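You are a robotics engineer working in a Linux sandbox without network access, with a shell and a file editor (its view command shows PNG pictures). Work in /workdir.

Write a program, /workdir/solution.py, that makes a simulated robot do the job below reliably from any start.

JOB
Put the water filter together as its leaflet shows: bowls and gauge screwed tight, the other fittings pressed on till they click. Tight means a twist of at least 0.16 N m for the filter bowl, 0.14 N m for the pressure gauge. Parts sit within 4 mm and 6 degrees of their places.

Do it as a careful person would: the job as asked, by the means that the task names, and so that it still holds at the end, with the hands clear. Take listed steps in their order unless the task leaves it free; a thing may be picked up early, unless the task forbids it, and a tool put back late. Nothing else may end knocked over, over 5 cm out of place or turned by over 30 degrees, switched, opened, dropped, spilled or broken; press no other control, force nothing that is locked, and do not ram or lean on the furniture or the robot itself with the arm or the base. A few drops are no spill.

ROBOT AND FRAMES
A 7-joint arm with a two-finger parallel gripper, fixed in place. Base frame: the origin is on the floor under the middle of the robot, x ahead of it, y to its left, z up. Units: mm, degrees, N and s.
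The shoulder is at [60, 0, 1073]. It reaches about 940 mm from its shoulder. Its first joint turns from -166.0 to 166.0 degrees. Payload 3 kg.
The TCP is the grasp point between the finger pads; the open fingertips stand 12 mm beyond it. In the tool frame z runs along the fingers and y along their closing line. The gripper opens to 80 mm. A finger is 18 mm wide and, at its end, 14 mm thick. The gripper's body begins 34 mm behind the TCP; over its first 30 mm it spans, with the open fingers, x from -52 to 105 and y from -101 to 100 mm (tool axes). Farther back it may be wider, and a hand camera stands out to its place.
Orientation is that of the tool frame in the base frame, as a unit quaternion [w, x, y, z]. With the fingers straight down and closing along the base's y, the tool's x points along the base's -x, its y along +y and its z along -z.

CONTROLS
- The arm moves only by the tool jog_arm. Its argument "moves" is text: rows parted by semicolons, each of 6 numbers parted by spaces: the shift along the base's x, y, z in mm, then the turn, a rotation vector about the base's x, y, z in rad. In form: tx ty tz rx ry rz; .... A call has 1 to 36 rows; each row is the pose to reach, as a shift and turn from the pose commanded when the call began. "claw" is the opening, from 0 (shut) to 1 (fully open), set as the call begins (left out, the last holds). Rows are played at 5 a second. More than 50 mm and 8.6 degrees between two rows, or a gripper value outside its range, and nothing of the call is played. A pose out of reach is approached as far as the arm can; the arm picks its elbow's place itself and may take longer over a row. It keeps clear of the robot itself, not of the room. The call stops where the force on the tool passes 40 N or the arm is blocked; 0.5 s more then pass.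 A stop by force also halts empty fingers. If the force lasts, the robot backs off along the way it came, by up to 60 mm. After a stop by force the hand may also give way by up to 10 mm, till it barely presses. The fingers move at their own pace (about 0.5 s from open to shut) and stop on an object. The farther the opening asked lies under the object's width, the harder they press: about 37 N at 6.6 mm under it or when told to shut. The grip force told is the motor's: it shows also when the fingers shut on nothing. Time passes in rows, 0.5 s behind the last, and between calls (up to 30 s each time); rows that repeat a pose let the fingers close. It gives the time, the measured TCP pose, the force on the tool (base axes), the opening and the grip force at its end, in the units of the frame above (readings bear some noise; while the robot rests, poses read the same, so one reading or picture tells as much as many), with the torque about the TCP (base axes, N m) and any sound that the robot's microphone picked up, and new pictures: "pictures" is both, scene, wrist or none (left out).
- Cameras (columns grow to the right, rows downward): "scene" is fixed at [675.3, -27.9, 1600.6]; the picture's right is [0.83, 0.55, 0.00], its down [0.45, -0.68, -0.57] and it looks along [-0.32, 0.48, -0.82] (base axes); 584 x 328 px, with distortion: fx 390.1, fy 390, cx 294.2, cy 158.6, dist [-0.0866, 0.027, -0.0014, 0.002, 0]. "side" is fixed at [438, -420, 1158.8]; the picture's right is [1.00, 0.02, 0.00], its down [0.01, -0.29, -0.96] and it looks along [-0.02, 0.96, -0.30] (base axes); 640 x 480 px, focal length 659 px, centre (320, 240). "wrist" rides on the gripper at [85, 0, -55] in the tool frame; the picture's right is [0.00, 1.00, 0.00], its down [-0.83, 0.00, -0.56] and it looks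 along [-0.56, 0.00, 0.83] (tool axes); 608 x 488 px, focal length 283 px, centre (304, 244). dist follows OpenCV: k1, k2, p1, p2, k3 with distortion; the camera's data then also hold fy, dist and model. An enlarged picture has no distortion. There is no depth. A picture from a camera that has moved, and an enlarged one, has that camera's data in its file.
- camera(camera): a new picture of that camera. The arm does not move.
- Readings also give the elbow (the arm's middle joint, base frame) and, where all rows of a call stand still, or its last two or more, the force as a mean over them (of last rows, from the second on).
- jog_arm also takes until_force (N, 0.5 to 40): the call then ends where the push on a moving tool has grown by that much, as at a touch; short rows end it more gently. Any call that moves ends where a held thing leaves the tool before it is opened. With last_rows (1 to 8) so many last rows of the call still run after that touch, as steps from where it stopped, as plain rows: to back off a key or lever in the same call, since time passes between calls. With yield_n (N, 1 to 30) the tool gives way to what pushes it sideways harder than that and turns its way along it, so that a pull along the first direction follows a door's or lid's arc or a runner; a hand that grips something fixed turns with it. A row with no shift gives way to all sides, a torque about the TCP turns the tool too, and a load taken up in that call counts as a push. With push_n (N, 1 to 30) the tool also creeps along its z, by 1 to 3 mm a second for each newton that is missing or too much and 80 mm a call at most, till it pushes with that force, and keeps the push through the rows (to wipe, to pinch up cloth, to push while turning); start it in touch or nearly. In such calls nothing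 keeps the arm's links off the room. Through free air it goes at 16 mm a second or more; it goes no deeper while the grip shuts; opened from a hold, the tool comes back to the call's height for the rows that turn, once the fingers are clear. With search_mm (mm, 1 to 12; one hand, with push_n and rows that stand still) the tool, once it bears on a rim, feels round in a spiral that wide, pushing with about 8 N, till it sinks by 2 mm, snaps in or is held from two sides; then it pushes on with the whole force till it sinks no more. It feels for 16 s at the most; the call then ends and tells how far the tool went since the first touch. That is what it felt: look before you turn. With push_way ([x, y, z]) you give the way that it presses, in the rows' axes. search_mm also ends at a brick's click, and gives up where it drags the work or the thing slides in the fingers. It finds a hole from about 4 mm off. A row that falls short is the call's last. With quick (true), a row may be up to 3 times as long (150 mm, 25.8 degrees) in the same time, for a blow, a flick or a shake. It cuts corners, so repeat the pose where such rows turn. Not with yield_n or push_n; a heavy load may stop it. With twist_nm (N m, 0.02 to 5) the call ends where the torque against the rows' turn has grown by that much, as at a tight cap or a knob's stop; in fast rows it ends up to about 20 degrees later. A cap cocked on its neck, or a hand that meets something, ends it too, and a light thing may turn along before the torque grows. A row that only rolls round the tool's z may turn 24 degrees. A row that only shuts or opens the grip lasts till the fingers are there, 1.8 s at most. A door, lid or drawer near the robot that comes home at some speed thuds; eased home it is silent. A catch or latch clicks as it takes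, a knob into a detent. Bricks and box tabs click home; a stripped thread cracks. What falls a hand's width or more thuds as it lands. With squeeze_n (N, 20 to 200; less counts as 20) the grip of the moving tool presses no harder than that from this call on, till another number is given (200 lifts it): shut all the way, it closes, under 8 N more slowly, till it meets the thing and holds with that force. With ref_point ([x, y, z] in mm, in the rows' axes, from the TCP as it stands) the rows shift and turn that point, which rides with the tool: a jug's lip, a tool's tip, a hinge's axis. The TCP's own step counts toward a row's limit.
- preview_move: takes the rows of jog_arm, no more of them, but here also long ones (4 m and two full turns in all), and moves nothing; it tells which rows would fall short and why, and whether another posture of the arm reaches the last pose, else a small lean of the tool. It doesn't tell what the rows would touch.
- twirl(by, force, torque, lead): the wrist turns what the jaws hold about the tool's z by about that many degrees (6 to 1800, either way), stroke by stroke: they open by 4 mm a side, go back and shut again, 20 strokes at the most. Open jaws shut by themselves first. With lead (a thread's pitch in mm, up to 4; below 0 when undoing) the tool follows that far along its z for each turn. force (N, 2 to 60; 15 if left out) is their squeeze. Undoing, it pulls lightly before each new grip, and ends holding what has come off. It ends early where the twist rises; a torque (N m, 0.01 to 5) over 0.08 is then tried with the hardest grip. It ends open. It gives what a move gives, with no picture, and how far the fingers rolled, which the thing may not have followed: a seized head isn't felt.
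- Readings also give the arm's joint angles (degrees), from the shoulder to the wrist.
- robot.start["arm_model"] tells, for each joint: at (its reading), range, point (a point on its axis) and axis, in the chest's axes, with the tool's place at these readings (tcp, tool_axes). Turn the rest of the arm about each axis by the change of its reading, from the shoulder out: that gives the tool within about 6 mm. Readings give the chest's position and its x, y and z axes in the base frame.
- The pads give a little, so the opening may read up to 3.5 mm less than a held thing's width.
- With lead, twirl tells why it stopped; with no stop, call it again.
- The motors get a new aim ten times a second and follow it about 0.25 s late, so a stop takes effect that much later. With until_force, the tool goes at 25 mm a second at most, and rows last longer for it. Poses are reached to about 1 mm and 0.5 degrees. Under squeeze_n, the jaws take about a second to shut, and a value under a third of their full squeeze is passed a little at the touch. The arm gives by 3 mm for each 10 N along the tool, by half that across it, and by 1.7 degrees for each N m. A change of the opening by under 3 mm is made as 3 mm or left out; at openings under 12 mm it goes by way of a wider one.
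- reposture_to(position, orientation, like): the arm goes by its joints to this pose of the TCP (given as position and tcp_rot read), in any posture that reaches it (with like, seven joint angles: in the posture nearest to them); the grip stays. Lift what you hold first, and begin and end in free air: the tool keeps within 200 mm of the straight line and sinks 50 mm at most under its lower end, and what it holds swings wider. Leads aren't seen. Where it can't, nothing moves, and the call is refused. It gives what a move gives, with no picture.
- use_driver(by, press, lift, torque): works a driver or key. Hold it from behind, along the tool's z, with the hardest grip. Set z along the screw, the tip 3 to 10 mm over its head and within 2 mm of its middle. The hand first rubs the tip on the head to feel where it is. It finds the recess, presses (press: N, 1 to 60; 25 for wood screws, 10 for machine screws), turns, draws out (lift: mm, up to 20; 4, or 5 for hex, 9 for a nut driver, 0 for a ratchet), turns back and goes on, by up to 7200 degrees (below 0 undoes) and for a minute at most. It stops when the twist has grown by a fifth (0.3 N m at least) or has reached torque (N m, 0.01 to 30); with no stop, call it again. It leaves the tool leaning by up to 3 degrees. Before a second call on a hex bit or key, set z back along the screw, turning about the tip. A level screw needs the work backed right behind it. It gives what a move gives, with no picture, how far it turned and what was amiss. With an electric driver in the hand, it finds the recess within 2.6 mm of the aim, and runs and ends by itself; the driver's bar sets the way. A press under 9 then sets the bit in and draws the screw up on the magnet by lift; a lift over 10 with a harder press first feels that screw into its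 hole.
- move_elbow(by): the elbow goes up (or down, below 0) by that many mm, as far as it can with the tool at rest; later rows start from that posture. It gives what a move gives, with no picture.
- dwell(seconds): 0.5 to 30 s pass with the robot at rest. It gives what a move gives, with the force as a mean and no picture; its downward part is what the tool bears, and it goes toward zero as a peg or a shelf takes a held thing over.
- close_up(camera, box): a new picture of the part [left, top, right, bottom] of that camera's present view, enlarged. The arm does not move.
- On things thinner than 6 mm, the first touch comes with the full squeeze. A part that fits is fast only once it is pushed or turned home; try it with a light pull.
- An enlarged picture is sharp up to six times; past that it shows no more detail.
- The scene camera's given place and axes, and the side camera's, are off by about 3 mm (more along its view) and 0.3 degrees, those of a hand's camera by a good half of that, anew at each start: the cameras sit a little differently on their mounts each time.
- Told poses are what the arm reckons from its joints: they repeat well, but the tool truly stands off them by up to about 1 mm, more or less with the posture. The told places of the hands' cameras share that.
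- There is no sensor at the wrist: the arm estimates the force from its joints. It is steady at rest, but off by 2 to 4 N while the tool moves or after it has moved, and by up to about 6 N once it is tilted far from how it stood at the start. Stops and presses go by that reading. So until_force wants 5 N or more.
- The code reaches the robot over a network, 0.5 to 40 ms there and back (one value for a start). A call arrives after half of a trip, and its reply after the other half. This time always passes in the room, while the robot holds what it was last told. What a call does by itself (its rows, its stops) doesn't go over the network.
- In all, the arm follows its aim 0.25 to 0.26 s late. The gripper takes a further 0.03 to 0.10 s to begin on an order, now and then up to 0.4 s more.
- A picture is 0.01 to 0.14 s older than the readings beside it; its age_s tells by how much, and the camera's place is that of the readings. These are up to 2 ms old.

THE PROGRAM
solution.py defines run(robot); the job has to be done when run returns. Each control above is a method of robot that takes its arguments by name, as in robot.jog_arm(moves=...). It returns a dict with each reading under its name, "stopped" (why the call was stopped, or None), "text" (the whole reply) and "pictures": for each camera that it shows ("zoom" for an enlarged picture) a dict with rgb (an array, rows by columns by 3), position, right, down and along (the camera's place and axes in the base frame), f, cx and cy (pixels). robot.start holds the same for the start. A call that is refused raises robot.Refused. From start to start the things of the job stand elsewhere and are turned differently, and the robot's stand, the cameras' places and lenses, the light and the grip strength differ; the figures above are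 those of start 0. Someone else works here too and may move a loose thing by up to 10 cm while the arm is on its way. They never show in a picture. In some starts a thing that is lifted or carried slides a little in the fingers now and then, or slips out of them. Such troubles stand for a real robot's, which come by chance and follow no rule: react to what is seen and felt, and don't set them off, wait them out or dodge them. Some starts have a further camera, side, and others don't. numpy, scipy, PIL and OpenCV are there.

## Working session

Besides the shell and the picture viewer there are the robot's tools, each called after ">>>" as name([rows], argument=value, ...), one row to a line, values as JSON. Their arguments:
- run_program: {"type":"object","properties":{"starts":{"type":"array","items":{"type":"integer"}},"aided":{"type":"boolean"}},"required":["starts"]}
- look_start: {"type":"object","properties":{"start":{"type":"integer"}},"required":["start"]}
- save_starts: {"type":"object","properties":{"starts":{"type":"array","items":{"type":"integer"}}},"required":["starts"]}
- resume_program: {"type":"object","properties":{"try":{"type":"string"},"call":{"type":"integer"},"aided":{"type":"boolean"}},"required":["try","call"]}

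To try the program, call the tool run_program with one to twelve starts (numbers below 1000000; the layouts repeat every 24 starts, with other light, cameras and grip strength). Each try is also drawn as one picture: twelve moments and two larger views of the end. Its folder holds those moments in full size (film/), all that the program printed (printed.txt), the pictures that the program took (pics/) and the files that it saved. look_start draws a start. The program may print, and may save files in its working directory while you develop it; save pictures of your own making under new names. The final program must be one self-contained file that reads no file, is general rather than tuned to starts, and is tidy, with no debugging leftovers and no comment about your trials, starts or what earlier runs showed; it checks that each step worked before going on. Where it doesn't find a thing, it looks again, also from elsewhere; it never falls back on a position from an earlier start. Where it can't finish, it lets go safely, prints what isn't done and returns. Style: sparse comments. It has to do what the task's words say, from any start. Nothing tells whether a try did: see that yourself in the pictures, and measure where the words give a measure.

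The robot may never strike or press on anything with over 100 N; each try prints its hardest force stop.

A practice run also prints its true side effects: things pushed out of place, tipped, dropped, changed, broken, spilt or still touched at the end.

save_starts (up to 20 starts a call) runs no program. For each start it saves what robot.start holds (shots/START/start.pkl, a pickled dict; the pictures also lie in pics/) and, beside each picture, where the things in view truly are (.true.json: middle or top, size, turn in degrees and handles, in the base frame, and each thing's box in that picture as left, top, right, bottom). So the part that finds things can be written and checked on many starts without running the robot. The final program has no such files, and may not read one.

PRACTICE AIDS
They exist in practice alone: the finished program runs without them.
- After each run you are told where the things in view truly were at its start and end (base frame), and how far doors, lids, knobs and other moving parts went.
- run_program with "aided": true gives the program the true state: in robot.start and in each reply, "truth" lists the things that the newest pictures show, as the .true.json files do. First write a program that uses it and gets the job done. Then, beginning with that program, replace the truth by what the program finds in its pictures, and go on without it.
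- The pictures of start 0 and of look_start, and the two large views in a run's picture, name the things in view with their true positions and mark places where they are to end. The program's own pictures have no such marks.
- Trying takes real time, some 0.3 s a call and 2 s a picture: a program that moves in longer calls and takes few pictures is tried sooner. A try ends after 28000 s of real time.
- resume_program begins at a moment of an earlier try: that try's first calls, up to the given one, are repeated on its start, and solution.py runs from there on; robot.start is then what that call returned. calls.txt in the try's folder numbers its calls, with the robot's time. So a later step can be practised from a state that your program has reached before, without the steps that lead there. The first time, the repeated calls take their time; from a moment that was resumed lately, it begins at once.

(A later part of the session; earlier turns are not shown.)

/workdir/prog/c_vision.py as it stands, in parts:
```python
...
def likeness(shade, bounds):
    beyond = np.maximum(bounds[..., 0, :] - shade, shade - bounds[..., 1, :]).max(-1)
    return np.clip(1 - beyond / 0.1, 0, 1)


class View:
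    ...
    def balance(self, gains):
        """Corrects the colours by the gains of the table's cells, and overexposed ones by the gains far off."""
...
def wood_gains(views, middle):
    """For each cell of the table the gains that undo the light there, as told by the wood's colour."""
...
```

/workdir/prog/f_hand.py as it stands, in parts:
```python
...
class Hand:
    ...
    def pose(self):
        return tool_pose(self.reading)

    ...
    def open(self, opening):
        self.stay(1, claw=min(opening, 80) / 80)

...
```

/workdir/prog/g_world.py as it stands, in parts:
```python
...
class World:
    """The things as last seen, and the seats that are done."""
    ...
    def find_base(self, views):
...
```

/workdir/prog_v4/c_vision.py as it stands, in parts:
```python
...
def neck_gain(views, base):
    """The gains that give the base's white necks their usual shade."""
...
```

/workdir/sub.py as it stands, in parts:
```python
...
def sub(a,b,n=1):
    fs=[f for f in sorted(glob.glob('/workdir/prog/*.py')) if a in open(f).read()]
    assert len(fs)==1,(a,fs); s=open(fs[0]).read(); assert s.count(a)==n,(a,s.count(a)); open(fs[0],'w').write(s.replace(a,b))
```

```bash
cd /workdir && cat prog/g_world.py
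```

```text
# ---------------------------------------------------------------- what stands where

def assembly(seats):
    """The base's shape with these seats filled."""
    return replace(BASE, details=BASE.details + [s.moved(seat.place) for seat in seats for s in seat.kind.solids])


def swivels(thing):
    """The thing's pose and, where a nozzle is all that shows its heading, two more beside it."""
    pivot = shift(*thing.pose[:3, 3])
    return pivot @ turn(Z, (0, 25, -25) if thing.kind is ELBOW else (0,)) @ inv(pivot) @ thing.pose


class World:
    """The things as last seen, and the seats that are done."""

    def __init__(self, arm):
        self.arm, self.things, self.done, self.snags = arm, [], [], []
        self.base = self.site = self.ground = None

    def of(self, *kinds):
        return [thing for thing in self.things if thing.kind in kinds]

    def wanted(self, kind):
        return kind.count - len(self.of(kind)) - sum(seat.kind is kind for seat in self.done)

    def solids(self, but=()):
        return [solid for thing in self.things if thing not in but for solid in thing.solids]

    def relief(self, but=(), more=()):
        return Relief([block((0, 0, 0), (1, 1, 1)), *self.solids(but), *more])

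    def reach(self, spots):
        return norm(spots[..., :2] - self.arm.shoulder[:2], axis=-1)

    def around(self, middle, radius, reach=950):
        """The test for spots that lie in a circle, off the robot's stand and within that reach."""
        return lambda spots: ((norm(spots - middle, axis=1) < radius)
                              & (self.reach(spots) > 250) & (self.reach(spots) < reach))

    def inside(self, spot):
        """How far a spot lies inside the part of the table on which the things first stood."""
        return cv2.pointPolygonTest(self.ground, (float(spot[0]), float(spot[1])), True)

    def open_seats(self):
        """The seats of the leaflet's present step that may be filled next."""
        step = next(([seat for seat in step if seat not in self.done] for step in STEPS
                     if not set(step) <= set(self.done)), [])
        return [seat for seat in step if seat.kind.count == 1 or seat is step[0]]

    def start_of(self, seat):
        return self.base.pose @ seat.place @ shift(z=seat.thread)

    def finish(self, thing):
        self.things.remove(thing)
        self.done.append(thing.seat)
        self.base.kind, self.base.doubts = assembly(self.done), 0

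    def put(self, thing, T):
        if thing is self.base:
            for rider in self.things:
                if rider.seat:
                    rider.pose = T @ inv(thing.pose) @ rider.pose
        thing.pose = T

    def follow(self, thing, views):
        """Refits a thing. Tells whether the views bear it out; None if they show too little of its place."""
        others = self.solids([thing])
        if judge(thing.kind, thing.pose, views, others)[2] < 0.15:
            return None
        T, score = best_fit(thing.kind, swivels(thing), views, others, 6)
        if score < (0.4 if apart(T, thing.pose)[0] > 3 else 0.2):
            return False
        self.put(thing, T)
        return True

    def hiders(self, kind, but=()):
        return self.solids([*but, *self.of(HOLDER) * (kind is SPOUT)])

    def refind(self, thing, views):
        """Searches around the place of a thing that may have shifted or tipped."""
        found = detect(thing.kind, 1, views, self.hiders(thing.kind, [thing]),
                       self.around(thing.middle[:2], 130 * thing.doubts), swivels(thing), thorough=thing.doubts > 2)
        if found:
            thing.pose = found[0].pose
        return bool(found)

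    def is_there(self, thing, views):
        if thing.seat:
            return thing.doubts < 2
        return self.refind(thing, views) if thing.doubts else self.follow(thing, views) is not False

    def search(self, kind, views, region, thorough=False):
        found = True
        while found and self.wanted(kind) > 0:
            found = detect(kind, self.wanted(kind), views, self.hiders(kind), region, thorough=thorough)
            self.things += found
            if kind is SPOUT and found and found[0].pose[2, 2] > 0.9:
                self.things = [thing for thing in self.things if thing.kind is not HOLDER]
                self.things.append(Thing(HOLDER, found[0].pose @ inv(SPOUT.rests[0])))

    def search_seat(self, seat, views):
        """Looks whether a missing part has fallen onto its post."""
        if self.wanted(seat.kind) > 0:
            starts = self.start_of(seat) @ turn(Z, np.arange(1 if seat.kind.is_round else 12) * 30)
            T, score = best_fit(seat.kind, starts, views, self.solids(), 6, (0.7, 0.7, 4, 0.5, 0.5, 20), starts[0])
            if score > 0.42:
                self.things.append(Thing(seat.kind, starts[0] if seat.turns else T, seat))

    def find_base(self, views):
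        if self.base and self.follow(self.base, views) is not False:
            return True
        others = self.solids([thing for thing in self.things if thing.seat or thing is self.base])
        found = detect(assembly(self.done), 1, views, others, self.around(self.arm.shoulder[:2], 1100))
        if found and self.base:
            self.put(self.base, found[0].pose)
        elif found:
            self.base = found[0]
            self.things += found
        return bool(found)

    def take_stock(self, views, held, thorough):
        """Forgets the loose things that have gone, and searches around the base for what is missing."""
        middle, first = self.base.pose[:2, 3], self.ground is None
        if first:
            self.search(LEAFLET, views, self.around(middle + 450 * unit(middle - self.arm.shoulder[:2]), 700, np.inf))
        gone = [thing for thing in self.of(*LIDS, *PARTS) if thing is not held and not self.is_there(thing, views)]
        self.things = [thing for thing in self.things if thing not in gone]
        for kind in [lid for lid in LIDS if first or any(thing.kind is lid for thing in gone)] + PARTS:
            self.search(kind, views, self.around(middle, 520))
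        if first:
            self.ground = cv2.convexHull(np.float32(
                [thing.pose[:2, 3] if thing.kind is LEAFLET else thing.middle[:2] for thing in self.things]))
        elif thorough:
            for seat in self.open_seats():
                self.search_seat(seat, views)
            for kind in PARTS:
                self.search(kind, views, self.around(middle, 520), thorough=True)

    def free_spots(self, thing):
        """A few spots on the table with room around them, in easy reach."""
        low, high = self.ground.min((0, 1)), self.ground.max((0, 1))
        spots = np.mgrid[low[0]:high[0]:15, low[1]:high[1]:15].reshape(2, -1).T
        inside = np.array([self.inside(spot) for spot in spots])
        spots, inside = spots[inside > 10], inside[inside > 10]
        solids = self.solids([thing]) + Thing(assembly(SEATS), self.site).solids
        points = np.vstack([solid.surface(15) for solid in solids] + self.snags)
        tall = np.clip((points[:, 2] - TABLE - 30) * 0.4, 0, 30)
        room = np.array([(norm(points[:, :2] - spot, axis=1) - tall).min() for spot in spots])
        for due in set(self.of(*(seat.kind for seat in self.open_seats()))) - {thing}:
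            room = np.minimum(room, np.maximum(norm(spots - due.middle[:2], axis=1) - 70, room - 25))
        merit = np.minimum(room, np.minimum(inside + 35, 80))
        merit -= 0.25 * np.maximum(0, np.abs(self.reach(spots) - 600) - 70)
        chosen = []
        for _ in range(2):
            chosen.append(spots[merit.argmax()])
            merit[norm(spots - chosen[-1], axis=1) < 90] = -np.inf
        return chosen

    def stops(self, thing, seat, relief):
        """Poses in which a thing may be left on its way: on the table, or loosely on its stub."""
        kind = thing.kind
        rests = kind.rests[1:] if kind is SPOUT else [
            rest for rest in kind.rests if rest[2, 2] > -0.9 or thing.pose[2, 2] < -0.9]
        stops = [("table", shift(*spot, TABLE) @ turn(Z, way) @ shift(*-apply(rest, kind.middle)[:2]) @ rest)
                 for spot in self.free_spots(thing) for rest in rests
                 for way in range(0, 1 if kind.is_round and abs(rest[2, 2]) > 0.9 else 360, 30)]
        if kind is SPOUT and seat in self.open_seats():
            stops += [("stub", self.start_of(seat) @ shift(z=2) @ turn(Z, way)) for way in range(0, 360, 15)]
        return [(name, T) for name, T in stops
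                if relief.margins(cloud(shift(z=[24 * (name == "stub")]) @ T, kind.skin))[0] > 3]

    def route(self, thing, seat, straight=True, held=None):
        planner, relief = Planner(self.arm, thing.kind, held), self.relief([thing])
        move = planner.move(thing, seat, self.start_of(seat), relief, straight=straight)
        if move.cost > 5.5 and (held or planner.ease(thing.pose, relief) < np.inf):
            move = planner.move(thing, seat, self.start_of(seat), relief, self.stops(thing, seat, relief), straight)
        return move

    def set_aside(self, thing):
        seat = next(seat for seat in SEATS if seat.kind is thing.kind and seat not in self.done)
        return self.route(thing, seat, straight=False)

    def unblocking(self, cases, kind=None):
        """Moves that take a part out of the hand's way to a thing at some pose, the most helpful first."""
        blockers = []
        for thing, T in cases:
            planner = Planner(self.arm, kind or thing.kind)
            near = [other for other in self.of(*PARTS) if other is not thing and norm(other.middle - T[:3, 3]) < 250]

            def ease(gone):
                return min(planner.ease(T, self.relief([thing, *gone])), 20)

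            now, free = ease([]), ease(near)
            for other in near * bool(free + 1 < now):
                gain = max(now - ease([other]), (ease(set(near) - {other}) - free) / 2)
                blockers += [(norm(other.middle - T[:3, 3]) / 100 - gain, other)] * bool(gain > 0.3)
        for _, other in sorted(blockers, key=lambda entry: entry[0]):
            yield self.set_aside(other)

    def fetching(self, things):
        """Moves that bring a part that no usual grip gets at to where there is room."""
        for thing in things:
            usual, relief = Planner(self.arm, thing.kind), self.relief([thing])
            if usual.ease(thing.pose, relief) < np.inf:
                continue
            kind = replace(thing.kind, grips=makeshift_grips(thing), is_round=False)
            foot = shift(*-thing.middle[:2], -apply(thing.pose, thing.kind.skin)[:, 2].min()) @ thing.pose
            rests = shift(*self.free_spots(thing)[0], TABLE) @ turn(Z, np.arange(12) * 30) @ foot
            if Planner(self.arm, kind).ease(thing.pose, relief) < np.inf:
                for rest in sorted(rests, key=lambda T: usual.ease(T, relief)):
                    yield Planner(self.arm, kind).move(thing, None, rest, relief)
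            yield from self.unblocking([(thing, thing.pose)], kind)

    def shut_in_by(self, move):
        """The loose parts that would be hard to take once this move's seat is filled."""
        loose = self.of(*PARTS)
        now, then = self.relief(loose), self.relief(loose, Thing(move.thing.kind, move.target).solids)
        for thing in loose:
            if thing is not move.thing and norm(thing.middle[:2] - move.target[:2, 3]) < 330:
                planner = Planner(self.arm, thing.kind)
                cost = planner.ease(thing.pose, then)
                if cost > 4 and cost >= planner.ease(thing.pose, now) + 1:
                    yield thing

    def askance(self, poses):
        """By how many degrees the base's front faces away from the robot."""
        return angle(poses[..., :2, 1], poses[..., :2, 3] - self.arm.shoulder[:2])

    def hemmed_in(self, parts, site):
        """Those of the parts that are hard to take with the base at this site."""
        relief = self.relief([self.base, *self.of(*PARTS)], Thing(BASE, site).solids)
        return (part for part in parts if Planner(self.arm, part.kind).ease(part.pose, relief) > 7.5)

    def siting(self):
        """Moves toward a site at which the bare base faces the robot and leaves room to take every part."""
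        base, parts = self.base, self.of(*PARTS)
        backward = bool(self.askance(base.pose) > 100)
        stuck = set(self.hemmed_in(parts, base.pose)) - set(self.hemmed_in(parts, shift(z=-100) @ base.pose))
        if not (backward or stuck):
            return
        x, y, way = np.mgrid[-140:141:20, -140:141:20, -30:31:10].reshape(3, -1)
        sites = shift(x, y) @ base.pose @ turn(Z, 180 * backward + way)
        points = cloud(sites, BASE.skin)
        covers = {part: Relief(part.solids).margins(points) < 5 for part in parts}
        cost = (np.abs(self.reach(sites[:, :3, 3]) - 640) / 100 + np.hypot(x, y) / 200 + self.askance(sites) / 60
                + sum(covers.values()) + np.where(self.relief([base, *parts]).margins(points) < 6, np.inf, 0))
        for spout in self.of(SPOUT):
            cost += np.maximum(0, 190 - norm(sites[:, :2, 3] - spout.middle[:2], axis=1)) / 30
        for k in np.argsort(cost)[:min(400, np.isfinite(cost).sum())]:
            if not any(self.hemmed_in(stuck, sites[k])):
                self.site = sites[k]
                in_the_way = [part for part in parts if covers[part][k]]
                yield from map(self.set_aside, in_the_way)
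                if not in_the_way:
                    yield Planner(self.arm, BASE).move(base, None, sites[k], self.relief([base]))
                return

    def moves(self):
        """What could be done next, in the order of preference."""
        if not self.done:
            yield from self.siting()
        self.site = self.base.pose
        due = sorted(((thing, seat) for seat in self.open_seats() for thing in self.of(seat.kind)),
                     key=lambda pair: -pair[0].pose[2, 2])
        routes = []
        for thing, seat in due:
            routes.append(self.route(thing, seat))
            if routes[-1].cost < 1.5:
                break
        for move in sorted(routes, key=lambda move: move.cost)[:1]:
            if move.cost < np.inf and move.goal == "seat" and not move.thing.kind.is_squat:
                for thing in self.shut_in_by(move):
                    yield self.set_aside(thing)
                    yield from self.unblocking([(thing, thing.pose)])
                    yield from self.fetching([thing])
            yield move
        yield from self.unblocking([(thing, T) for thing, seat in due for T in (thing.pose, self.start_of(seat))])
        yield from self.fetching([thing for thing, _ in due])

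    def next_move(self):
        return next((move for move in self.moves() if move.cost < np.inf), None)
```

```bash
cd /workdir && cat prog/h_job.py
```

```text
# ---------------------------------------------------------------- the job

ON_POST = (0.7, 0.7, 4, 0.5, 0.5, 5)
FAST = (0.7, 0.7, 0.5, 0.5, 0.5, 10)
SURVEY = np.array([(-70, 230), (-70, -190), (-130, 10)])


class Job:
    def __init__(self, robot):
        self.hand = Hand(robot)
        self.world = World(self.hand.arm)
        self.held = self.placed = self.vantage = None
        self.upset, self.troubles, self.flaws = False, 0, []
        self.chance = np.random.default_rng(0)
        scene = robot.start["pictures"]["scene"]
        eye, along = np.array(scene["position"]), np.array(scene["along"])
        self.search_at = (eye + along * (TABLE - eye[2]) / along[2])[:2]

    def travel(self, goal, floor=40):
        but, load = [], ()
        if self.held:
            but, load = [self.held.thing], apply(inv(self.held.grasp), self.held.thing.kind.skin)
        self.hand.travel(goal, self.world.relief(but), load, floor)

    def look(self):
        view = self.hand.look()
        if self.held:
            self.held.thing.pose = self.hand.pose @ inv(self.held.grasp)
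        return view

    def look_down(self, spot):
        camera = self.hand.arm.over(spot, 460) @ turn(Z, 165) @ turn(Y, 34) @ DOWN
        self.travel(camera @ shift(-85, 0, 55), floor=150 if self.held else 300)
        return self.look()

    def look_across(self, tool):
        """A picture with the hand at that place, turned a quarter to the easier side."""
        arm = self.hand.arm
        poses = pose(rotation(np.outer((-1, 1), Z) * np.pi / 2) @ tool[:3, :3], tool[:3, 3])
        q, reached = arm.postures(poses)
        self.travel(poses[np.where(reached, arm.strain(q), np.inf).argmin()])
        return self.look()

    def survey(self):
        """Looks over the table from above, from other places after each trouble, and takes stock."""
        hand, world = self.hand, self.world
        jitter = self.chance.normal(0, 40 * np.clip(self.troubles - 1, 0, 2), (4, 2))
        if world.ground is None and not hand.calibrate():
            self.look_down(self.search_at + jitter[3])
            hand.calibrate()
        views = [self.look_down(self.search_at + jitter[3])]
        middle = world.base.pose[:2, 3] if world.find_base(views) else self.search_at
        out = unit(middle - hand.arm.shoulder[:2])
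        views += [self.look_down(middle + spot) for spot in (SURVEY + jitter[:3]) @ [out, (-out[1], out[0])]]
        if world.ground is None:
            hand.gains = hand.gains * wood_gains(views, middle)
            for view in views:
                view.balance(hand.gains)
        if not world.find_base(views):
            raise Trouble("the base isn't to be seen")
        world.take_stock(views, self.held and self.held.thing, thorough=self.troubles > 1)
        missing = [kind.name for kind in PARTS if world.wanted(kind) > 0]
        if missing and self.troubles < 3:
            raise Trouble("not to be seen: " + ", ".join(missing))
        self.search_at = None
        if self.held and self.held.seat:
            self.reroute(straight=self.held.goal == "seat" and self.troubles % 2 == 1)

    def reroute(self, straight):
        move = self.world.route(self.held.thing, self.held.seat, straight, self.held)
        if move.cost < np.inf:
            self.held = move

    def confirm(self, thing, views):
        """Refits a thing. What two surveys have borne out is believed."""
        if self.world.follow(thing, views) is False and thing.doubts < 2:
            raise thing.trouble("isn't where it was")

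    def check_room(self, tool, thing):
        points = cloud(shift(z=[2]) @ tool, self.hand.skin())
        if not self.world.relief([thing]).margins(points)[0]:
            raise Trouble(f"no room for the hand at the {thing.kind.name}")

    def feel_down(self, goal, mm, force, leeway):
        if self.hand.descend(goal, mm, force) > leeway:
            self.world.snags.append(self.hand.pose[:3, 3])
            raise Trouble("something is in the way")

    def hover(self, thing, tool, opening):
        """Brings the hand over a thing, and gives `tool` anew for where the thing is then seen."""
        hand, world = self.hand, self.world
        grasp = inv(thing.pose) @ tool
        hand.open(opening)
        above = shift(z=max(60, Relief(thing.solids).rise(cloud(tool[None], hand.skin()))[0])) @ tool
        views = [self.look_across(above)] if thing.kind is SPOUT else []
        self.travel(above)
        if hand.pose[2, 3] > above[2, 3] + 20:
            self.feel_down(above, 5, 10, 5)
        views.append(self.look())
        if thing.seat:
            self.confirm(world.base, views)
        if not thing.seat or thing.kind is SPOUT:
            self.confirm(thing, views)
        self.check_room(thing.pose @ grasp, thing)
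        return thing.pose @ grasp

    def straddle(self, thing, tool, width):
        tool = self.hover(thing, tool, width + GAP)
        if self.hand.descend(tool, 5, 8) > 2:
            raise thing.trouble("doesn't fit between the fingers")
        return tool

    def grip(self, thing, grip, squeeze=60):
        self.hand.close(20 if thing.kind is SEAL else squeeze)
        if not -grip.give < self.hand.width - grip.width < 3:
            self.hand.open(grip.width + GAP)
            raise thing.trouble("wasn't caught")

    def let_go(self, width, back=0):
        self.held = None
        self.hand.release(width)
        self.hand.rise(60, back)

    def set_down(self, thing, T):
        """Notes a thing as left on the table, to be looked for there."""
        thing.pose, thing.seat, thing.doubts, self.search_at = T, None, 1, T[:2, 3]

    def set_home(self, thing):
        """Notes a thing as fitted, to be inspected from just above the hand's place."""
        self.placed, self.vantage = thing, inv(self.world.base.pose) @ shift(z=60) @ self.hand.aim

    def take(self, move):
        tool = self.straddle(move.thing, move.source @ move.grasp, move.grip.width)
        self.grip(move.thing, move.grip)
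        off = inv(tool) @ self.hand.pose
        move.grasp = move.grasp @ shift(off[0, 3], 0, off[2, 3]) @ turn(Y, np.degrees(rotvec(off[:3, :3])[1]))
        self.held, move.thing.seat = move, None

    def lower(self, tool, force=10):
        """Lowers the held thing till it bears, feeling for its post if it comes down beside that."""
        hand, seat = self.hand, self.held.seat
        for _ in range(3):
            if hand.descend(shift(z=-2) @ tool, 3, 6) < 6 or hand.push(force, search_mm=5):
                return
            if hand.pose[2, 3] - tool[2, 3] < (seat.lead_in - seat.thread) / 2:
                return
            tool = shift(*(hand.pose - tool)[:2, 3]) @ tool
        # A bowl may hang in its thread by now, so the screwing has to tell.
        if seat.kind is not BOWL:
            raise Trouble(f"the {seat.kind.name} doesn't go on")

    def press(self):
        hand = self.hand
        for force in (10, 17, 24, 30, 30):
            if "snap" not in hand.heard:
                hand.push(force)
        hand.push(2, rows=5)
        if "snap" not in hand.heard:
            raise Trouble(f"the {self.held.thing.kind.name} doesn't click")

    def deliver(self):
        hand, world, move = self.hand, self.world, self.held
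        thing, seat, on_table = move.thing, move.seat, move.goal == "table"
        height = 30 if on_table else seat.lead_in - seat.thread + 10
        base = world.base.pose
        self.travel(shift(z=height) @ move.target @ move.grasp)
        for last in (False, True):
            if not on_table:
                self.confirm(world.base, [self.look()])
            moved = UPRIGHT if on_table else world.base.pose @ inv(base)
            tool = moved @ move.target @ move.grasp
            self.check_room(tool, thing)
            if last or hand.pose[2, 3] < tool[2, 3] + height + 25:
                break
            self.feel_down(shift(z=height) @ tool, 5, 8, 5)
        hand.heard = ""
        if on_table:
            self.feel_down(shift(z=-3) @ tool, 3, 6, 20)
            self.set_down(thing, move.rest)
        elif move.goal == "stub":
            self.lower(shift(z=5) @ tool, force=4)
        else:
            self.lower(tool)
            if seat.clicks:
                self.press()
            if not seat.turns:
                self.set_home(thing)
        if not on_table:
            thing.pose, thing.seat, thing.turned, thing.doubts = moved @ move.rest, seat, 0, 0
        self.let_go(move.grip.width, back=35 * (move.goal == "stub"))

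    def screw(self, thing):
        """Turns a thing down stroke by stroke, slowly near the end, till it resists two grips in a row."""
        hand, seat = self.hand, thing.seat
        cost, first, span, grip = Planner(hand.arm, thing.kind).stroke(
            thing.pose, seat.thread, self.world.relief([thing]))
        if cost == np.inf:
            raise Trouble(f"no room to turn the {thing.kind.name}")
        first = self.straddle(thing, first, grip.width)
        axis, full, stops, gone = shift(*thing.pose[:3, 3]), 360 * seat.turns, 0, 0

        def helix(degrees, lead):
            depth = seat.thread * (min(thing.turned, full - 60) + lead) / full
            return list(axis @ shift(z=-depth) @ turn(Z, -degrees) @ inv(axis) @ first)

        while stops < 2:
            if thing.turned > 2 * full:
                thing.seat = None
                raise thing.trouble("doesn't tighten")
            if gone:
                hand.release(grip.width)
                hand.play(helix(np.linspace(gone, 0, int(gone / 7.5) + 2)[1:], 0))
            self.grip(thing, grip, 25 if thing.kind is BOWL else 30)
            fast = np.clip(full - 60 - thing.turned, 0, span) * (not stops)
            angles = np.r_[np.arange(0, fast, 7.5), np.arange(fast, span, 1.5), span][1:]
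            stopped = hand.play(helix(angles, angles + 60), twist_nm=0.45)
            gone = apart(hand.pose, first)[1]
            stops = (stops + 1 if gone < 10 else 1) if stopped else 0
            thing.turned += gone
        self.set_home(thing)
        self.let_go(grip.width)

    def inspect(self, thing):
        """Looks whether a thing sits in its place."""
        world, seat = self.world, thing.seat
        if apart(self.hand.pose, world.base.pose @ self.vantage)[0] > 10:
            self.travel(world.base.pose @ self.vantage)
        views = [self.look()]
        self.confirm(world.base, views)
        others, place = world.solids([thing]), world.base.pose @ seat.place
        thing.pose, fast = place, seat.clicks or seat.turns
        T, score = best_fit(thing.kind, swivels(thing), views, others, 6, FAST if fast else ON_POST, place)
        shown = judge(thing.kind, T, views, others)[2] > 0.3
        self.placed = None
        if shown and not fast and (score < 0.2 or T[2, 3] > place[2, 3] + 4):
            thing.pose, thing.seat = T, seat if score >= 0.2 else None
            raise thing.trouble("isn't in its place")
        if score > 0.5 and not thing.kind.is_round and apart(T, place)[1] > 6:
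            self.flaws.append(f"{thing.kind.name} (clicked on askew)")
        world.finish(thing)

    def recover(self):
        """Gets the hand clear after a trouble, and has the table surveyed."""
        hand, move = self.hand, self.held
        self.upset, self.troubles = False, self.troubles + 1
        if self.search_at is None:
            self.search_at = hand.pose[:2, 3]
            hand.arm.mishaps.append(hand.pose)
        hand.stay(3)
        if move and hand.width < move.grip.width - move.grip.give - 1:
            self.held = None
            if move.thing is self.world.base:
                move.thing.pose = move.source
            else:
                self.world.things.remove(move.thing)
        if not self.held:
            hand.release(hand.width)
        hand.unwind()

    def advance(self):
        world = self.world
        waiting = [thing for thing in world.things if thing.seat and thing.seat.turns]
        if self.upset:
            self.recover()
        elif self.search_at is not None:
            self.survey()
        elif self.held:
            self.deliver()
        elif self.placed:
            self.inspect(self.placed)
        elif waiting:
            self.screw(waiting[0])
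        else:
            move = world.next_move()
            if move is None:
                raise Trouble(f"no way to fit the {world.open_seats()[0].kind.name}")
            self.take(move)

    def fill_seat(self):
        """Works till one more seat is done, and tells whether that came about."""
        done, self.troubles = len(self.world.done), 0
        for _ in range(60):
            try:
                self.advance()
            except Trouble as trouble:
                print("Looking again:", trouble)
                self.upset = True
            if len(self.world.done) > done or self.troubles > 10:
                break
        return len(self.world.done) > done

    def withdraw(self):
        """Sets down what is still held, and clears the hand."""
        hand = self.hand
        with suppress(Trouble):
            if self.held and self.held.seat:
                self.reroute(straight=False)
                self.deliver()
        with suppress(Trouble):
            if self.held:
                hand.descend(shift(z=TABLE - hand.pose[2, 3]) @ hand.pose, 5, 6)
            self.let_go(hand.width)
            hand.unwind()


def run(robot):
    job = Job(robot)
    while job.world.open_seats() and job.fill_seat():
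        pass
    job.withdraw()
    left = job.flaws + [seat.kind.name for seat in SEATS if seat not in job.world.done]
    print("Not done: " + ", ".join(left) if left else "The filter is put together.")
```

```bash
cd /workdir && cat t39.py; echo ------; cat bench.py; echo ------; cat h2.py; echo -----; cat h.py; echo ----; cat dev/log.py; cat build.sh; cat sub.py
```

```text
exec(open('/workdir/h2.py').read())
D=L('tmp/rivals_d.pkl')
def rate(p,pen,off):
    s=p[:,0]@(p[:,1]*p[:,3]*(1-pen*p[:,2]))/(p[:,0].sum()+10); return s,(s-off)*p[:,0].sum()
for pen,off in ((.35,.3),(.35,.5),(.7,.3),(1,.3),(.7,.5),(1,.5)):
    out=[]
    for n,T0,rows in D:
        best=max((r for r in rows if r[0][2,2]<.5),key=lambda r:rate(r[1],1,.4)[1])
        riv=[r for r in rows if apart(r[0],best[0])[1]>45]
        a,b=rate(best[1],pen,off),max((rate(r[1],pen,off) for r in riv),key=lambda x:x[1])
        out.append((b[1]/a[1],n,a[0],b[0],apart(best[0],T0)[1]))
    out.sort(reverse=True); print(pen,off,' '.join(f'{n}:{r:.2f}({a:.2f}/{b:.2f})' for r,n,a,b,_ in out[:5]),f'med {np.median([o[0] for o in out]):.2f}',[o[1] for o in out if o[4]>20])
------
# bench.py KINDS(comma) [python code]: true/false scores over cached first surveys
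exec(open('/workdir/h2.py').read())
from multiprocessing import Pool
if len(sys.argv)>2: exec(sys.argv[2])
def one(a):
    f,name=a; k=globals()[name]; w,views=load_bench(f); around=w.around(w.base.pose[:2,3],520); true=w.of(k)
    later=w.of(*PARTS[PARTS.index(k):],HOLDER); t0=time.time()
    w2=World(arm); w2.things=[t for t in w.things if t not in later]; w2.search(k,views,around); found=w2.of(k); dt=time.time()-t0
    miss=sum(not any(norm(t.middle-x.middle)<8 and (k.reversible and abs(t.pose[:3,2]@x.pose[:3,2])>.9 or t.pose[:3,2]@x.pose[:3,2]>.9) for x in found) for t in true)
    ts=min(judge(k,t.pose,views,w.solids([x for x in later if x.kind is not k or x is t]))[0] for t in true)
    sure=k.sure; k.sure=0; oth=w.solids(w.of(HOLDER)*(k is SPOUT)); fs=detect(k,2,views,oth,around); k.sure=sure
    return os.path.basename(f)[9:-4],miss,ts,max([judge(k,x.pose,views,oth)[0] for x in fs]+[0]),dt
if __name__=='__main__':
    fs=sorted(glob.glob('tmp/bench2/*.pkl'))
    for name in sys.argv[1].split(','):
        with Pool(2) as p: r=p.map(one,[(f,name) for f in fs],1)
        print(name,f'{np.mean([x[4] for x in r]):.1f}s miss',[x[0] for x in r if x[1]],'| true',' '.join(f'{x[0]}:{x[2]:.2f}' for x in sorted(r,key=lambda x:x[2])[:4]),f'med {np.median([x[2] for x in r]):.2f} | false',' '.join(f'{x[0]}:{x[3]:.2f}' for x in sorted(r,key=lambda x:-x[3])[:4]),f'med {np.median([x[3] for x in r]):.2f}',flush=True)
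------
exec(open('/workdir/h.py').read())
CENTRE = {"filter base": (0,0,40), "seal": (0,0,6), "filter bowl": (0,0,66), "spout": (29.75,0,73), "inlet elbow": (7,0,16)}
def versus(thing,truth):
    c = apply(thing.pose, CENTRE.get(thing.kind.name, thing.kind.middle))
    ts = [t for t in truth if thing.kind.name in t["name"]]
    if not ts: return "none"
    t = min(ts, key=lambda t: norm(c - t["centre"]))
    return f"at {c.round()} err {c - t['centre']} tilt {angle(thing.pose[:3,2], Z):.0f}/{t['tilt']}"
def first_views(run):
    cs=surveys(run)[0]; Ls=[load_look(run,c) for c in cs]; views=[l[0] for l in Ls]
    truth={ (t['name'],tuple(np.round(t['centre']))):t for l in Ls for t in l[3]['truth'] or []}
    w=World(arm); w.find_base(views[:1]); w.find_base(views)
    g=neck_gain(views,w.base)
    for v in views: v.rgb*=np.float32(g)
    return w,views,list(truth.values())
def err(t,truth):
    c = apply(t.pose, CENTRE.get(t.kind.name, t.kind.middle))
    return min([norm(c-x['centre'])+(50 if abs(angle(t.pose[:3,2],Z)-x['tilt'])>30 and not t.kind.reversible else 0) for x in truth if t.kind.name in x['name']]+[99])
def crop(v,p,r=70,s=2.2,things=()):
    im=draw(v,things,s) if things else cv2.resize(np.uint8(np.clip(v.rgb,0,255)),None,fx=s,fy=s,interpolation=cv2.INTER_CUBIC)
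    u=(np.clip(v.project(np.array(p,float))[0],-200,800)*s).round().astype(int)+1000; im=np.pad(im,((1000,1500),(1000,1500),(0,0))); r=int(r*s)
    return im[u[1]-r:u[1]+r,u[0]-r:u[0]+r]
def load_bench(f):
    st,vs=L(f if '/' in f else glob.glob(f'/workdir/tmp/bench/*start{f}.pkl')[0]); return state_world(st),[mkview(d) for d in vs]
def raw_views(vs,middle):
    views=[mkview({**d,'rgb':d['raw']}) for d in vs]
    for v in views: v.raw=cv2.GaussianBlur(np.float32(v.u8),(0,0),0.6); v.balance(v.gain.reshape(1,1,3))
    g=views[0].gain*wood_gains(views,middle)
    for v in views: v.balance(g); v.gains=g
    return views
def load_bench(f):
    st,vs=L(f if '/' in f else glob.glob(f'/workdir/tmp/bench2/*start{f}.pkl')[0]); w=state_world(st); return w,raw_views(vs,w.base.pose[:2,3])
-----
# common offline harness: exec(open('/workdir/h.py').read())
import sys,time,pickle,glob,json,os,re
exec(''.join(open(f).read()+'\n' for f in sorted(glob.glob('/workdir/prog/*.py'))))
from PIL import Image
np.set_printoptions(precision=1,suppress=True,linewidth=160)
def L(f): return pickle.load(open(f,'rb'))
def save(n,im): Image.fromarray(im).save('/workdir/tmp/'+n+'.png')
ALL=[BASE,LEAFLET,HOLDER,*LIDS,*PARTS]
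arm=Arm(L('/workdir/shots/0/start.pkl'))
def kind_of(n,c): return [k for k in ALL if k.name==n and (n!='jar lid' or k.marks[0].colour==c)][0]
def mkview(d):
    v=View.__new__(View); v.__dict__.update(d); v.u8=d['rgb']; v.rgb=np.float32(d['rgb']); v.size=np.array(v.rgb.shape[1::-1])
    v.fingers=[Solid(v.tool@s.frame,s.half+1.5) for s in fingers(d.get('opening',80))]; return v
def draw(v,things,s=2):
    im=cv2.resize(np.uint8(np.clip(v.rgb,0,255)),None,fx=s,fy=s,interpolation=cv2.INTER_CUBIC)
    for t in things:
        if not (t.kind.marks or t.kind.edges): continue
        oth=[x for o in things if o is not t for x in o.solids]+v.fingers
        P=seen_outline(t.kind,t.pose,v,oth)[0]
        for u in v.project(P)[0]: cv2.circle(im,(int((u[0]+.5)*s),int((u[1]+.5)*s)),1 if s>1.5 else 0,(0,255,0),-1)
    return im
def rundir(run): return glob.glob(f'/workdir/runs/{run}*')[0]
def state_world(s):
    w=World(arm); arm.mishaps=[]
    w.things=[Thing(ALL[k],T,None if i is None else SEATS[i],tu,x[-1] if x else 0) for k,T,i,tu,*x in s['things']]; w.done=[SEATS[i] for i in s['done']]; w.ground=s['ground']
    if w.of(BASE): w.base=w.of(BASE)[0]; w.base.kind=assembly(w.done); w.site=w.base.pose
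    return w
def old(run,s):
    if int(run[:3])<=22:
        sw=lambda i:{10:11,11:10}.get(i,i)
        s['things']=[(k,T,sw(i),tu) for k,T,i,tu in s['things']]; s['done']=[sw(i) for i in s['done']]
        if s['held']: s['held']=(s['held'][0],sw(s['held'][1]),*s['held'][2:])
    return s
def load_state(run,k): s=old(run,L(rundir(run)+'/states.pkl')[k]); return state_world(s),s
def load_look(run,call):
    d=L(rundir(run)+f'/look{call:04d}.pkl'); s=old(run,d['state']); v=mkview(d['view']); w=state_world(s); held=None
    ps=[p for p in sorted(glob.glob(rundir(run)+'/pics/*_wrist.png'),key=lambda p:int(os.path.basename(p).split('_')[0])) if '/000_' not in p]; ls=looks(run)
    if len(ps)==len(ls):
        rgb=cv2.GaussianBlur(np.float32(Image.open(ps[ls.index(call)]).convert('RGB'))*np.float32(s['gain']),(0,0),0.6)
        assert np.abs(np.clip(rgb,0,255)-v.rgb).mean()<2
        v.rgb=rgb
    if s['held'] and s['held'][0] is not None: held=w.things[s['held'][0]]; held.pose=v.tool@inv(s['held'][6])
    return v,w,held,d
def looks(run): return sorted(int(f[-8:-4]) for f in glob.glob(rundir(run)+'/look*.pkl'))
def world_of(s):
    w=World(arm); arm.mishaps=[]; w.things=[Thing(kind_of(n,c),T) for n,c,T in L(f'/workdir/tmp/worlds/{s}.pkl')]; w.base=w.of(BASE)[0]; w.site=w.base.pose
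    w.ground=cv2.convexHull(np.float32([t.pose[:2,3] if t.kind is LEAFLET else t.middle[:2] for t in w.things]))
    return w
def any_world(a): return load_state(a.split(':')[0],int(a.split(':')[1]))[0] if ':' in a else world_of(int(a))
def lean(T): return int(angle(-T[:3,2],Z))
def solids(things): return [s for t in things for s in t.solids]
COL={'red':(255,40,40),'orange':(255,150,0),'green':(0,200,0),'blue':(60,60,255),'black':(0,0,0),'white':(255,255,255),'clear':(150,200,255),'yellow':(255,255,0),None:(120,120,120)}
def top(things,s=0.5,label='',ground=None):
    e=unit([t for t in things if t.kind is LEAFLET or t.kind.name=='filter base'][0].pose[:2,3]-[60,0]); n=np.array([e[1],-e[0]])
    im=np.full((int(700*s),int(960*s),3),(190,160,130),np.uint8)
    def px(p): p=p[...,:2]-[60,0]; return np.stack([(p@n+480)*s,(1000-p@e)*s],-1)
    for r in (500,600,700,800,900): cv2.circle(im,tuple(int(x) for x in px(np.array([60,0.]))),int(r*s),(160,130,100) if r!=800 else (100,60,40),1)
    for so in sorted(solids(things),key=lambda so:so.surface(30)[:,2].max()):
        cv2.fillConvexPoly(im,cv2.convexHull(px(so.surface(5)).astype(np.int32)),COL.get(so.colour,(200,200,200)))
    if ground is not None: cv2.polylines(im,[px(ground.reshape(-1,2)).astype(np.int32)],True,(255,0,255),1)
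    cv2.putText(im,label,(5,20),0,0.7,(0,0,0),2)
    return im
def grid(ims,cols):
    ims=list(ims)
    while len(ims)%cols: ims.append(ims[0]*0)
    return np.vstack([np.hstack(ims[i:i+cols]) for i in range(0,len(ims),cols)])
def why(P,T,relief):
    poses=T@P.kind.symmetries
    tools=(poses[:,None]@P.grasps).reshape(-1,4,4); op=np.tile(P.widths+GAP,len(poses))
    lean, slope = angle(tools[:, :3, 2], -Z), np.abs(90 - angle(tools[:, :3, 1], Z))
    ok=(lean<92)&(slope<20); tools,op,lean=tools[ok],op[ok],lean[ok]
    if not len(op): return 'no grasp'
    q,ok=arm.postures(tools); n0=len(ok); tools,op,q,lean=tools[ok],op[ok],q[ok],lean[ok]
    if not len(q): return 'no ik'
    own=Relief(Thing(P.kind,poses[0]).solids)
    tips, body = cloud(tools, finger_skin(op)), cloud(tools, HAND_SKIN)
    joints = arm.forward(q)[1]
    links = np.concatenate([joints[:, 4:5] + share * (joints[:, 3:4] - joints[:, 4:5]) + LINK_SKIN for share in (0, 0.2, 0.4)], 1).transpose(2,0,1)
    T=dict(tipT=tips[2].min(1)>TABLE+1.5,bodyT=body[2].min(1)>TABLE+4,ownT=own.margins(tips)>0,ownB=own.margins(body)>1,links=relief.rise(links)<0,tips=relief.margins(tips)>0,body=relief.margins(body)>2)
    a=np.ones(len(q),bool); o=f'ik {len(q)}/{n0} lean {lean.min():.0f}-{lean.max():.0f} '
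    for k,v in T.items(): a&=v; o+=f'{k} {a.sum()} '
    return o

def dump_world(w,name):
    pickle.dump(dict(things=[(0 if t is w.base else ALL.index(t.kind),t.pose,SEATS.index(t.seat) if t.seat else None,t.turned,t.doubts) for t in w.things],done=[SEATS.index(s) for s in w.done],ground=w.ground),open(f'/workdir/tmp/stuck_{name}.pkl','wb'))
_any_world=any_world
def any_world(a): return state_world(L(f'/workdir/tmp/stuck_{a[1:]}.pkl')) if a[0]=='@' else _any_world(a)
def surveys(run):
    """[(calls of the 4 looks)] for each survey in the log"""
    out=[]; cur=None
    for l in open(rundir(run)+'/log.txt'):
        if l.startswith('survey'): cur=[]; out.append(cur)
        elif l[0]=='[': cur=None
        elif cur is not None and "'wrist'}" in l and 'box' not in l and "'camera'" not in l: cur.append(int(re.search(r'#(\d+)',l)[1]))
    return [c[-4:] for c in out if len(c)>=4]
----
import pickle, time, sys, traceback
np.set_printoptions(precision=1, suppress=True, linewidth=200)
ALL = [BASE, LEAFLET, HOLDER, *LIDS, *PARTS]
LOG, NCALL, JOB, STATES, LOOKS, RESUME = open("log.txt", "w"), [0], [None], [], [], None
def log(*a): print(*a, file=LOG, flush=True)
def kidx(k): return 0 if k.name == "filter base" else ALL.index(k)
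def snapshot(job):
    w, m = job.world, job.held
    return dict(call=NCALL[0], things=[(kidx(t.kind), t.pose.copy(), SEATS.index(t.seat) if t.seat else None, t.turned, t.doubts) for t in w.things],
        placed=job.placed and w.things.index(job.placed), vantage=job.vantage, upset=job.upset,
        done=[SEATS.index(s) for s in w.done], ground=w.ground, offset=job.hand.offset, gain=job.hand.gains, search_at=job.search_at, troubles=job.troubles,
        arm=job.hand.arm.__dict__, held=m and (w.things.index(m.thing) if m.thing in w.things else None, SEATS.index(m.seat) if m.seat else None, m.goal, m.rest, m.source, m.target, m.grasp, m.grip.__dict__, m.cost))
def restore(job, s):
    w = job.world
    w.things = [Thing(ALL[k], T, None if i is None else SEATS[i], *x) for k, T, i, *x in s["things"]]
    w.done = [SEATS[i] for i in s["done"]]; w.ground = s["ground"]
    w.base = next((t for t in w.things if t.kind is BASE), None)
    if w.base: w.base.kind = assembly(w.done); w.site = w.base.pose
    job.placed, job.vantage, job.upset = s.get('placed') and w.things[s['placed']], s.get('vantage'), s.get('upset', False)
    job.hand.offset, job.hand.gains, job.search_at, job.troubles = s["offset"], np.reshape(s["gain"], (-1, int((np.size(s["gain"]) / 3) ** 0.5), 3)), s["search_at"], s["troubles"]
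    if s["held"] and s["held"][0] is not None:
        i, seat, goal, rest, source, target, grasp, g, cost = s["held"]; t = w.things[i]
        job.held = Move(t, None if seat is None else SEATS[seat], goal, rest, source, target, grasp, t.kind.grips[g] if isinstance(g, int) else Grip(**g), cost)
CENTRE = {"filter base": (0,0,40), "seal": (0,0,6), "filter bowl": (0,0,66), "spout": (29.75,0,73), "inlet elbow": (7,0,16)}
def versus(thing):
    truth = JOB[0].hand.reading.get("truth") or []
    c = apply(thing.pose, CENTRE.get(thing.kind.name, thing.kind.middle))
    ts = [t for t in truth if thing.kind.name in t["name"]]
    if not ts: return ""
    t = min(ts, key=lambda t: norm(c - t["centre"]))
    return f"err {c - t['centre']} tilt {angle(thing.pose[:3,2], Z):.1f}/{t['tilt']} yaw {heading(thing.pose[:2,0]):.1f}/{t['yaw']}"
def wrap(cls, name, before=None, after=None):
    f = getattr(cls, name)
    def g(self, *a, **k):
        x = before(self, *a, **k) if before else None
        r = f(self, *a, **k)
        if after: after(self, r, x, *a, **k)
        return r
    setattr(cls, name, g)
def after_call(h, r, x, control, **k):
    NCALL[0] += 1; d = h.reading
    if control == "preview_move":
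        if "short" in d["text"]: log("  PREVIEW", d["text"][:150])
        return
    opts = {a: (round(b, 2) if isinstance(b, float) else b) for a, b in k.items() if a not in ("moves", "push_way", "box")}
    extra = [l for l in d["text"].splitlines() if "heard" in l or "felt" in l or "search" in l]
    log(f"    #{NCALL[0]} t{d['time']} n{k.get('moves', '').count(';') + 1} {opts} p{d['position']} F{d['ft_force']} Tz{d['wrist_torque'][2]} w{d['width']} g{d['grip_force']:.0f} q{[round(v) for v in d['joint angles']]}", (r or "")[:110], *extra)
wrap(Hand, "call", after=after_call)
def after_look(h, view, x, box=None):
    if not box:
        d = dict(view.__dict__); d.pop("fingers"); d["rgb"] = np.uint8(np.clip(view.rgb, 0, 255)); d["opening"] = h.width
        pickle.dump(dict(view=d, state=snapshot(JOB[0]), truth=h.reading.get("truth")), open(f"look{NCALL[0]:04d}.pkl", "wb"))
wrap(Hand, "look", after=after_look)
def after_follow(w, r, T, thing, views):
    s = judge(thing.kind, thing.pose, views, w.solids([thing]))
    if r is False or len(views) == 1: log(f"  follow {thing.kind.name} {r} score {s[0]:.2f} share {s[2]:.2f} moved {thing.pose[:3,3] - T[:3,3]} {apart(T, thing.pose)[1]:.1f}", versus(thing))
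wrap(World, "follow", lambda w, thing, views: thing.pose, after_follow)
wrap(Job, "lower", lambda job, tool, **k: (setattr(job.held.thing, "pose", job.hand.pose @ inv(job.held.grasp)), log("  in hand:", versus(job.held.thing))))
def lean_of(T): return int(angle(-T[:3, 2], Z))
def before_take(job, m): log(f"take {m.thing.kind.name} at {m.thing.middle} -> {m.goal} cost {m.cost:.1f} lean {lean_of(m.source @ m.grasp)},{lean_of(m.target @ m.grasp)} grip {m.thing.kind.grips.index(m.grip) if m.grip in m.thing.kind.grips else 'MAKESHIFT %.0f' % m.grip.width}")
wrap(Job, "take", before_take)
wrap(World, "refind", lambda w, t, v: t.pose, lambda w, r, T, t, v: log(f"  refind {t.kind.name} {r} doubts {t.doubts} moved {t.pose[:3,3] - T[:3,3]} {apart(T, t.pose)[1]:.1f}", versus(t)))
wrap(Job, "screw", lambda job, t: log("screw", t.kind.name), lambda job, r, x, t: log(f"  screwed {t.turned:.0f}"))
wrap(Job, "deliver", lambda job: log("deliver", job.held.thing.kind.name, job.held.goal))
wrap(Job, "survey", lambda job: log("survey"), lambda job, r, x: log("  missing", [k.name for k in PARTS if job.world.wanted(k) > 0], "leaflets", len(job.world.of(LEAFLET))))
_print = print
def print(*a, **k):
    _print(*a, **k)
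    if not k: log("TROUBLE" if "again" in a[0] else "PRINT", *a[1:] or a)
def before_advance(job):
    STATES.append(snapshot(job)); pickle.dump(STATES, open("states.pkl", "wb")); log(f"[{len(STATES) - 1}] call {NCALL[0]} cpu {time.process_time():.0f}")
wrap(Job, "advance", before_advance)
_init = Job.__init__
def init(job, robot):
    JOB[0] = job
    if RESUME is None: return _init(job, robot)
    s = pickle.loads(RESUME); NCALL[0] = s["call"]
    def arm_init(a, start): a.__dict__.update(s["arm"])
    Arm.__init__ = arm_init; Hand.calibrate = lambda h: True
    robot.start["pictures"] = {"scene": dict(position=[0, 0, 2000], along=[0, 0, -1])}
    _init(job, robot); restore(job, s)
Job.__init__ = init

_best_fit = best_fit
def best_fit(kind, starts, views, others, *how):
    R, score = _best_fit(kind, starts, views, others, *how)
    if len(how) > 1:
        T, spread, frame = starts[0], how[1], how[2]
        s = judge(kind, R, views, others); d = inv(frame) @ R @ inv(T) @ frame; hand = False
        log(f"  fit {'hand' if hand else 'seat'} {kind.name} score {judge(kind, T, views, others)[0]:.2f}>{score:.2f} share {s[2]:.2f} by {d[:3,3]} {np.degrees(rotvec(d[:3,:3]))}", "" if hand else versus(Thing(kind, R)))
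    return R, score
#!/bin/bash
# build.sh [dev files...]: concatenates prog/*.py (and dev files) into solution.py
cd /workdir
python3 - "$@" <<'PY'
import sys,glob
parts=[open(f).read().strip('\n') for f in sorted(glob.glob('prog/*.py'))+sys.argv[1:]]
open('solution.py','w').write('\n\n\n'.join(parts)+'\n')
PY
python3 -m py_compile solution.py
import glob
def sub(a,b,n=1):
    fs=[f for f in sorted(glob.glob('/workdir/prog/*.py')) if a in open(f).read()]
    assert len(fs)==1,(a,fs); s=open(fs[0]).read(); assert s.count(a)==n,(a,s.count(a)); open(fs[0],'w').write(s.replace(a,b))
```

```bash
cd /workdir && export OMP_NUM_THREADS=1 && cat t29.py && python3 t29.py "[(1,1)]" 2>&1 | tail -15; ls tmp/bench2 | wc -l
```

```text
exec(open('/workdir/h2.py').read())
from multiprocessing import Pool
def variant(g,kb,kc,usual):
    c=np.log(g)-usual; m=c.mean(-1,keepdims=True); return np.exp(usual+kb*m+kc*(c-m))
VAR=eval(sys.argv[1])
def one(f):
    w,views=load_bench(f); out={}; g=views[0].gains
    near=norm(CELLS[...,:2]-w.base.pose[:2,3],axis=-1)<250; usual=np.median(np.log(g[near]),0)
    for var in VAR:
        if var=='old': vs=[mkview(d) for d in L(f.replace('bench2','bench'))[1]]
        else:
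            vs=views
            for v in vs: v.balance(variant(g,*var,usual))
        for t in w.things:
            if t.kind is not HOLDER: out.setdefault((t.kind.name,var),[]).append((judge(t.kind,t.pose,vs,w.solids([t]))[0],f[-7:-4].lstrip('t')))
    return out
with Pool(2) as p: R=p.map(one,sorted(glob.glob('tmp/bench2/*.pkl')),1)
for name in dict.fromkeys(k[0] for k in R[0]):
    s=f'{name[:9]:9}'
    for var in VAR:
        x=sorted(sum((r.get((name,var),[]) for r in R),[])); s+=f' | {x[0][1]:>3}:'+' '.join(f'{v:.2f}'[1:] for v in (x[0][0],x[1][0],x[4][0],x[len(x)//2][0]))
    print(s)
filter ba |  80:.68 .72 .75 .80
leaflet   |  80:.83 .87 .92 .98
jar lid   | 239:.67 .69 .75 .95
ceramic c | 103:.54 .72 .75 .94
sediment  |  93:.63 .73 .78 .83
carbon ca |  67:.63 .63 .68 .84
filter bo |  79:.57 .59 .60 .79
seal      |  93:.86 .87 .92 .97
tap knob  |  88:.68 .88 .90 .95
drain cap |  80:.67 .69 .89 .93
inlet elb |  57:.50 .58 .75 .93
pressure  | 218:.54 .58 .61 .70
spout     |  95:.62 .63 .65 .69
44
```

```bash
cd /workdir && export OMP_NUM_THREADS=1 && python3 - <<'E'
from sub import sub
sub("""    return likeness(inner, bounds) * contrast * (1 - 0.35 * likeness(outer, bounds))
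""","""    vivid = np.maximum(bounds[..., 0, :2], -bounds[..., 1, :2]).max(-1) > 0.2
    return likeness(inner, bounds) * contrast * (1 - np.where(vivid, 0.9, 0.35) * likeness(outer, bounds))
""")
E
python3 t29.py "[(1,1)]" 2>&1 | tail -15; time python3 bench.py ELBOW
```

```text
filter ba |  80:.68 .72 .75 .80
leaflet   |  80:.83 .87 .92 .98
jar lid   | 239:.45 .61 .65 .93
ceramic c | 103:.53 .65 .71 .92
sediment  |  93:.63 .73 .78 .83
carbon ca |  67:.63 .63 .68 .84
filter bo |  79:.57 .59 .60 .79
seal      |  80:.81 .86 .88 .97
tap knob  |  88:.68 .87 .89 .94
drain cap |  80:.65 .68 .82 .88
inlet elb |  57:.43 .50 .74 .92
pressure  | 218:.54 .58 .61 .70
spout     |  95:.62 .63 .65 .69
ELBOW 8.1s miss ['49', '57', '70'] | true 57:0.43 70:0.50 80:0.66 222:0.71 med 0.92 | false 93:0.01 85:0.01 84:0.00 68:0.00 med 0.00
real	6m27.590s
user	12m32.643s
sys	0m0.483s
```

```bash
cd /workdir && export OMP_NUM_THREADS=1 && python3 - <<'E'
from sub import sub
sub("""    vivid = np.maximum(bounds[..., 0, :2], -bounds[..., 1, :2]).max(-1) > 0.2
    return likeness(inner, bounds) * contrast * (1 - np.where(vivid, 0.9, 0.35) * likeness(outer, bounds))
""","""    # Green and blue are the only colours that the table and the base never take on.
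    strictness = np.where(bounds[..., 1, 0] < 0, 0.9, 0.35)
    return likeness(inner, bounds) * contrast * (1 - strictness * likeness(outer, bounds))
""")
E
python3 t29.py "[(1,1)]" 2>&1 | tail -15; nohup python3 bench.py GAUGE,BOWL,SEDIMENT,SPOUT,SEAL,CAP,KNOB > tmp/bench_out.txt 2>&1 &
```

```text
filter ba |  80:.68 .72 .75 .80
leaflet   |  80:.83 .87 .92 .98
jar lid   | 239:.67 .69 .75 .95
ceramic c | 103:.54 .72 .75 .94
sediment  |  93:.63 .73 .78 .83
carbon ca |  67:.63 .63 .68 .84
filter bo |  79:.57 .59 .60 .79
seal      |  93:.86 .87 .92 .97
tap knob  |  88:.68 .87 .89 .94
drain cap |  80:.67 .69 .89 .93
inlet elb |  57:.43 .50 .74 .92
pressure  | 218:.54 .58 .61 .70
spout     |  95:.62 .63 .65 .69
```

```bash
cd /workdir && python3 - <<'E'
s=open('h.py').read()
s=s.replace("""    if len(ps)==len(ls):
        rgb=""","""    if 'raw' in d['view']: v.balance(s['gain'])
    elif len(ps)==len(ls):
        rgb=""")
open('h.py','w').write(s)
s=open('h2.py').read()
s=s.replace("""    w=World(arm); w.find_base(views[:1]); w.find_base(views)
    g=neck_gain(views,w.base)
    for v in views: v.rgb*=np.float32(g)
""","""    w=World(arm); w.find_base(views[:1]); g=Ls[0][3]['state']['gain']*wood_gains(views,w.base.pose[:2,3])
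    for v in views: v.balance(g)
    w.find_base(views)
""")
open('h2.py','w').write(s)
E
cat dev/drop.py; cat v.sh; cat lg.sh; ./build.sh dev/log.py; df -h /workdir | tail -1; du -sh runs tmp
```

```text
# provoked drops, development only
DROP_P, _rng = 0.22, [None]
_travel, _play = Job.travel, Hand.play
def travel(job, goal, floor=40):
    if _rng[0] is None: _rng[0] = np.random.default_rng(int(abs(job.hand.offset[0] * 1e6)) % 100000)
    job.hand.drop = bool(job.held and job.held.thing is not job.world.base and job.search_at is None and _rng[0].random() < DROP_P)
    _travel(job, goal, floor)
def play(hand, poses, **options):
    if getattr(hand, "drop", False):
        hand.drop = False
        k = int(min(len(poses) - 1, 2 + _rng[0].exponential(5)))
        _play(hand, poses[:k]); _play(hand, poses[k:k + 2], claw=min(1, (hand.width + 8) / 80)); hand.stay(2); hand.stay(2, claw=0)
        raise Trouble(f"PROVOKED drop of {JOB[0].held.thing.kind.name} at row {k}/{len(poses)} z {hand.pose[2,3] - TABLE:.0f}")
    return _play(hand, poses, **options)
Job.travel, Hand.play = travel, play
#!/bin/bash
# v.sh RUN [grep -v pattern]: compact log
grep -v "^\[\|${2:-pictures\|preview}" /workdir/runs/$1*/log.txt | sed 's/np.float64//g; s/  */ /g; s/ -0\. / 0 /g; s/ 0\. / 0 /g; s/the commanded.*//; s/the force on the tool changed by as much as was asked/TOUCH/; s/stopped in //; s/ t[0-9.]* n/ n/; s/until_force/uf/; s/follow filter base/base/; s/ Tz[-0-9.]*//' | tr -d "'," | cut -c1-${W:-140}
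#!/bin/bash
# lg.sh RUN FROM TO [calls]: the log between two states
awk -v a="[$2]" -v b="[$3]" '$1==a{p=1} $1==b{p=0} p' /workdir/runs/$1*/log.txt | if [ -z "$4" ]; then grep -v "^    #"; else cat; fi | sed 's/np.float64//g; s/ -0\. / 0 /g; s/ 0\. / 0 /g; s/  */ /g; s/the commanded.*//; s/the force on the tool changed by as much as was asked/TOUCH/' | cut -c1-160
/dev/vda        252G  8.2G   74G  11% /
6.0G	runs
545M	tmp
```

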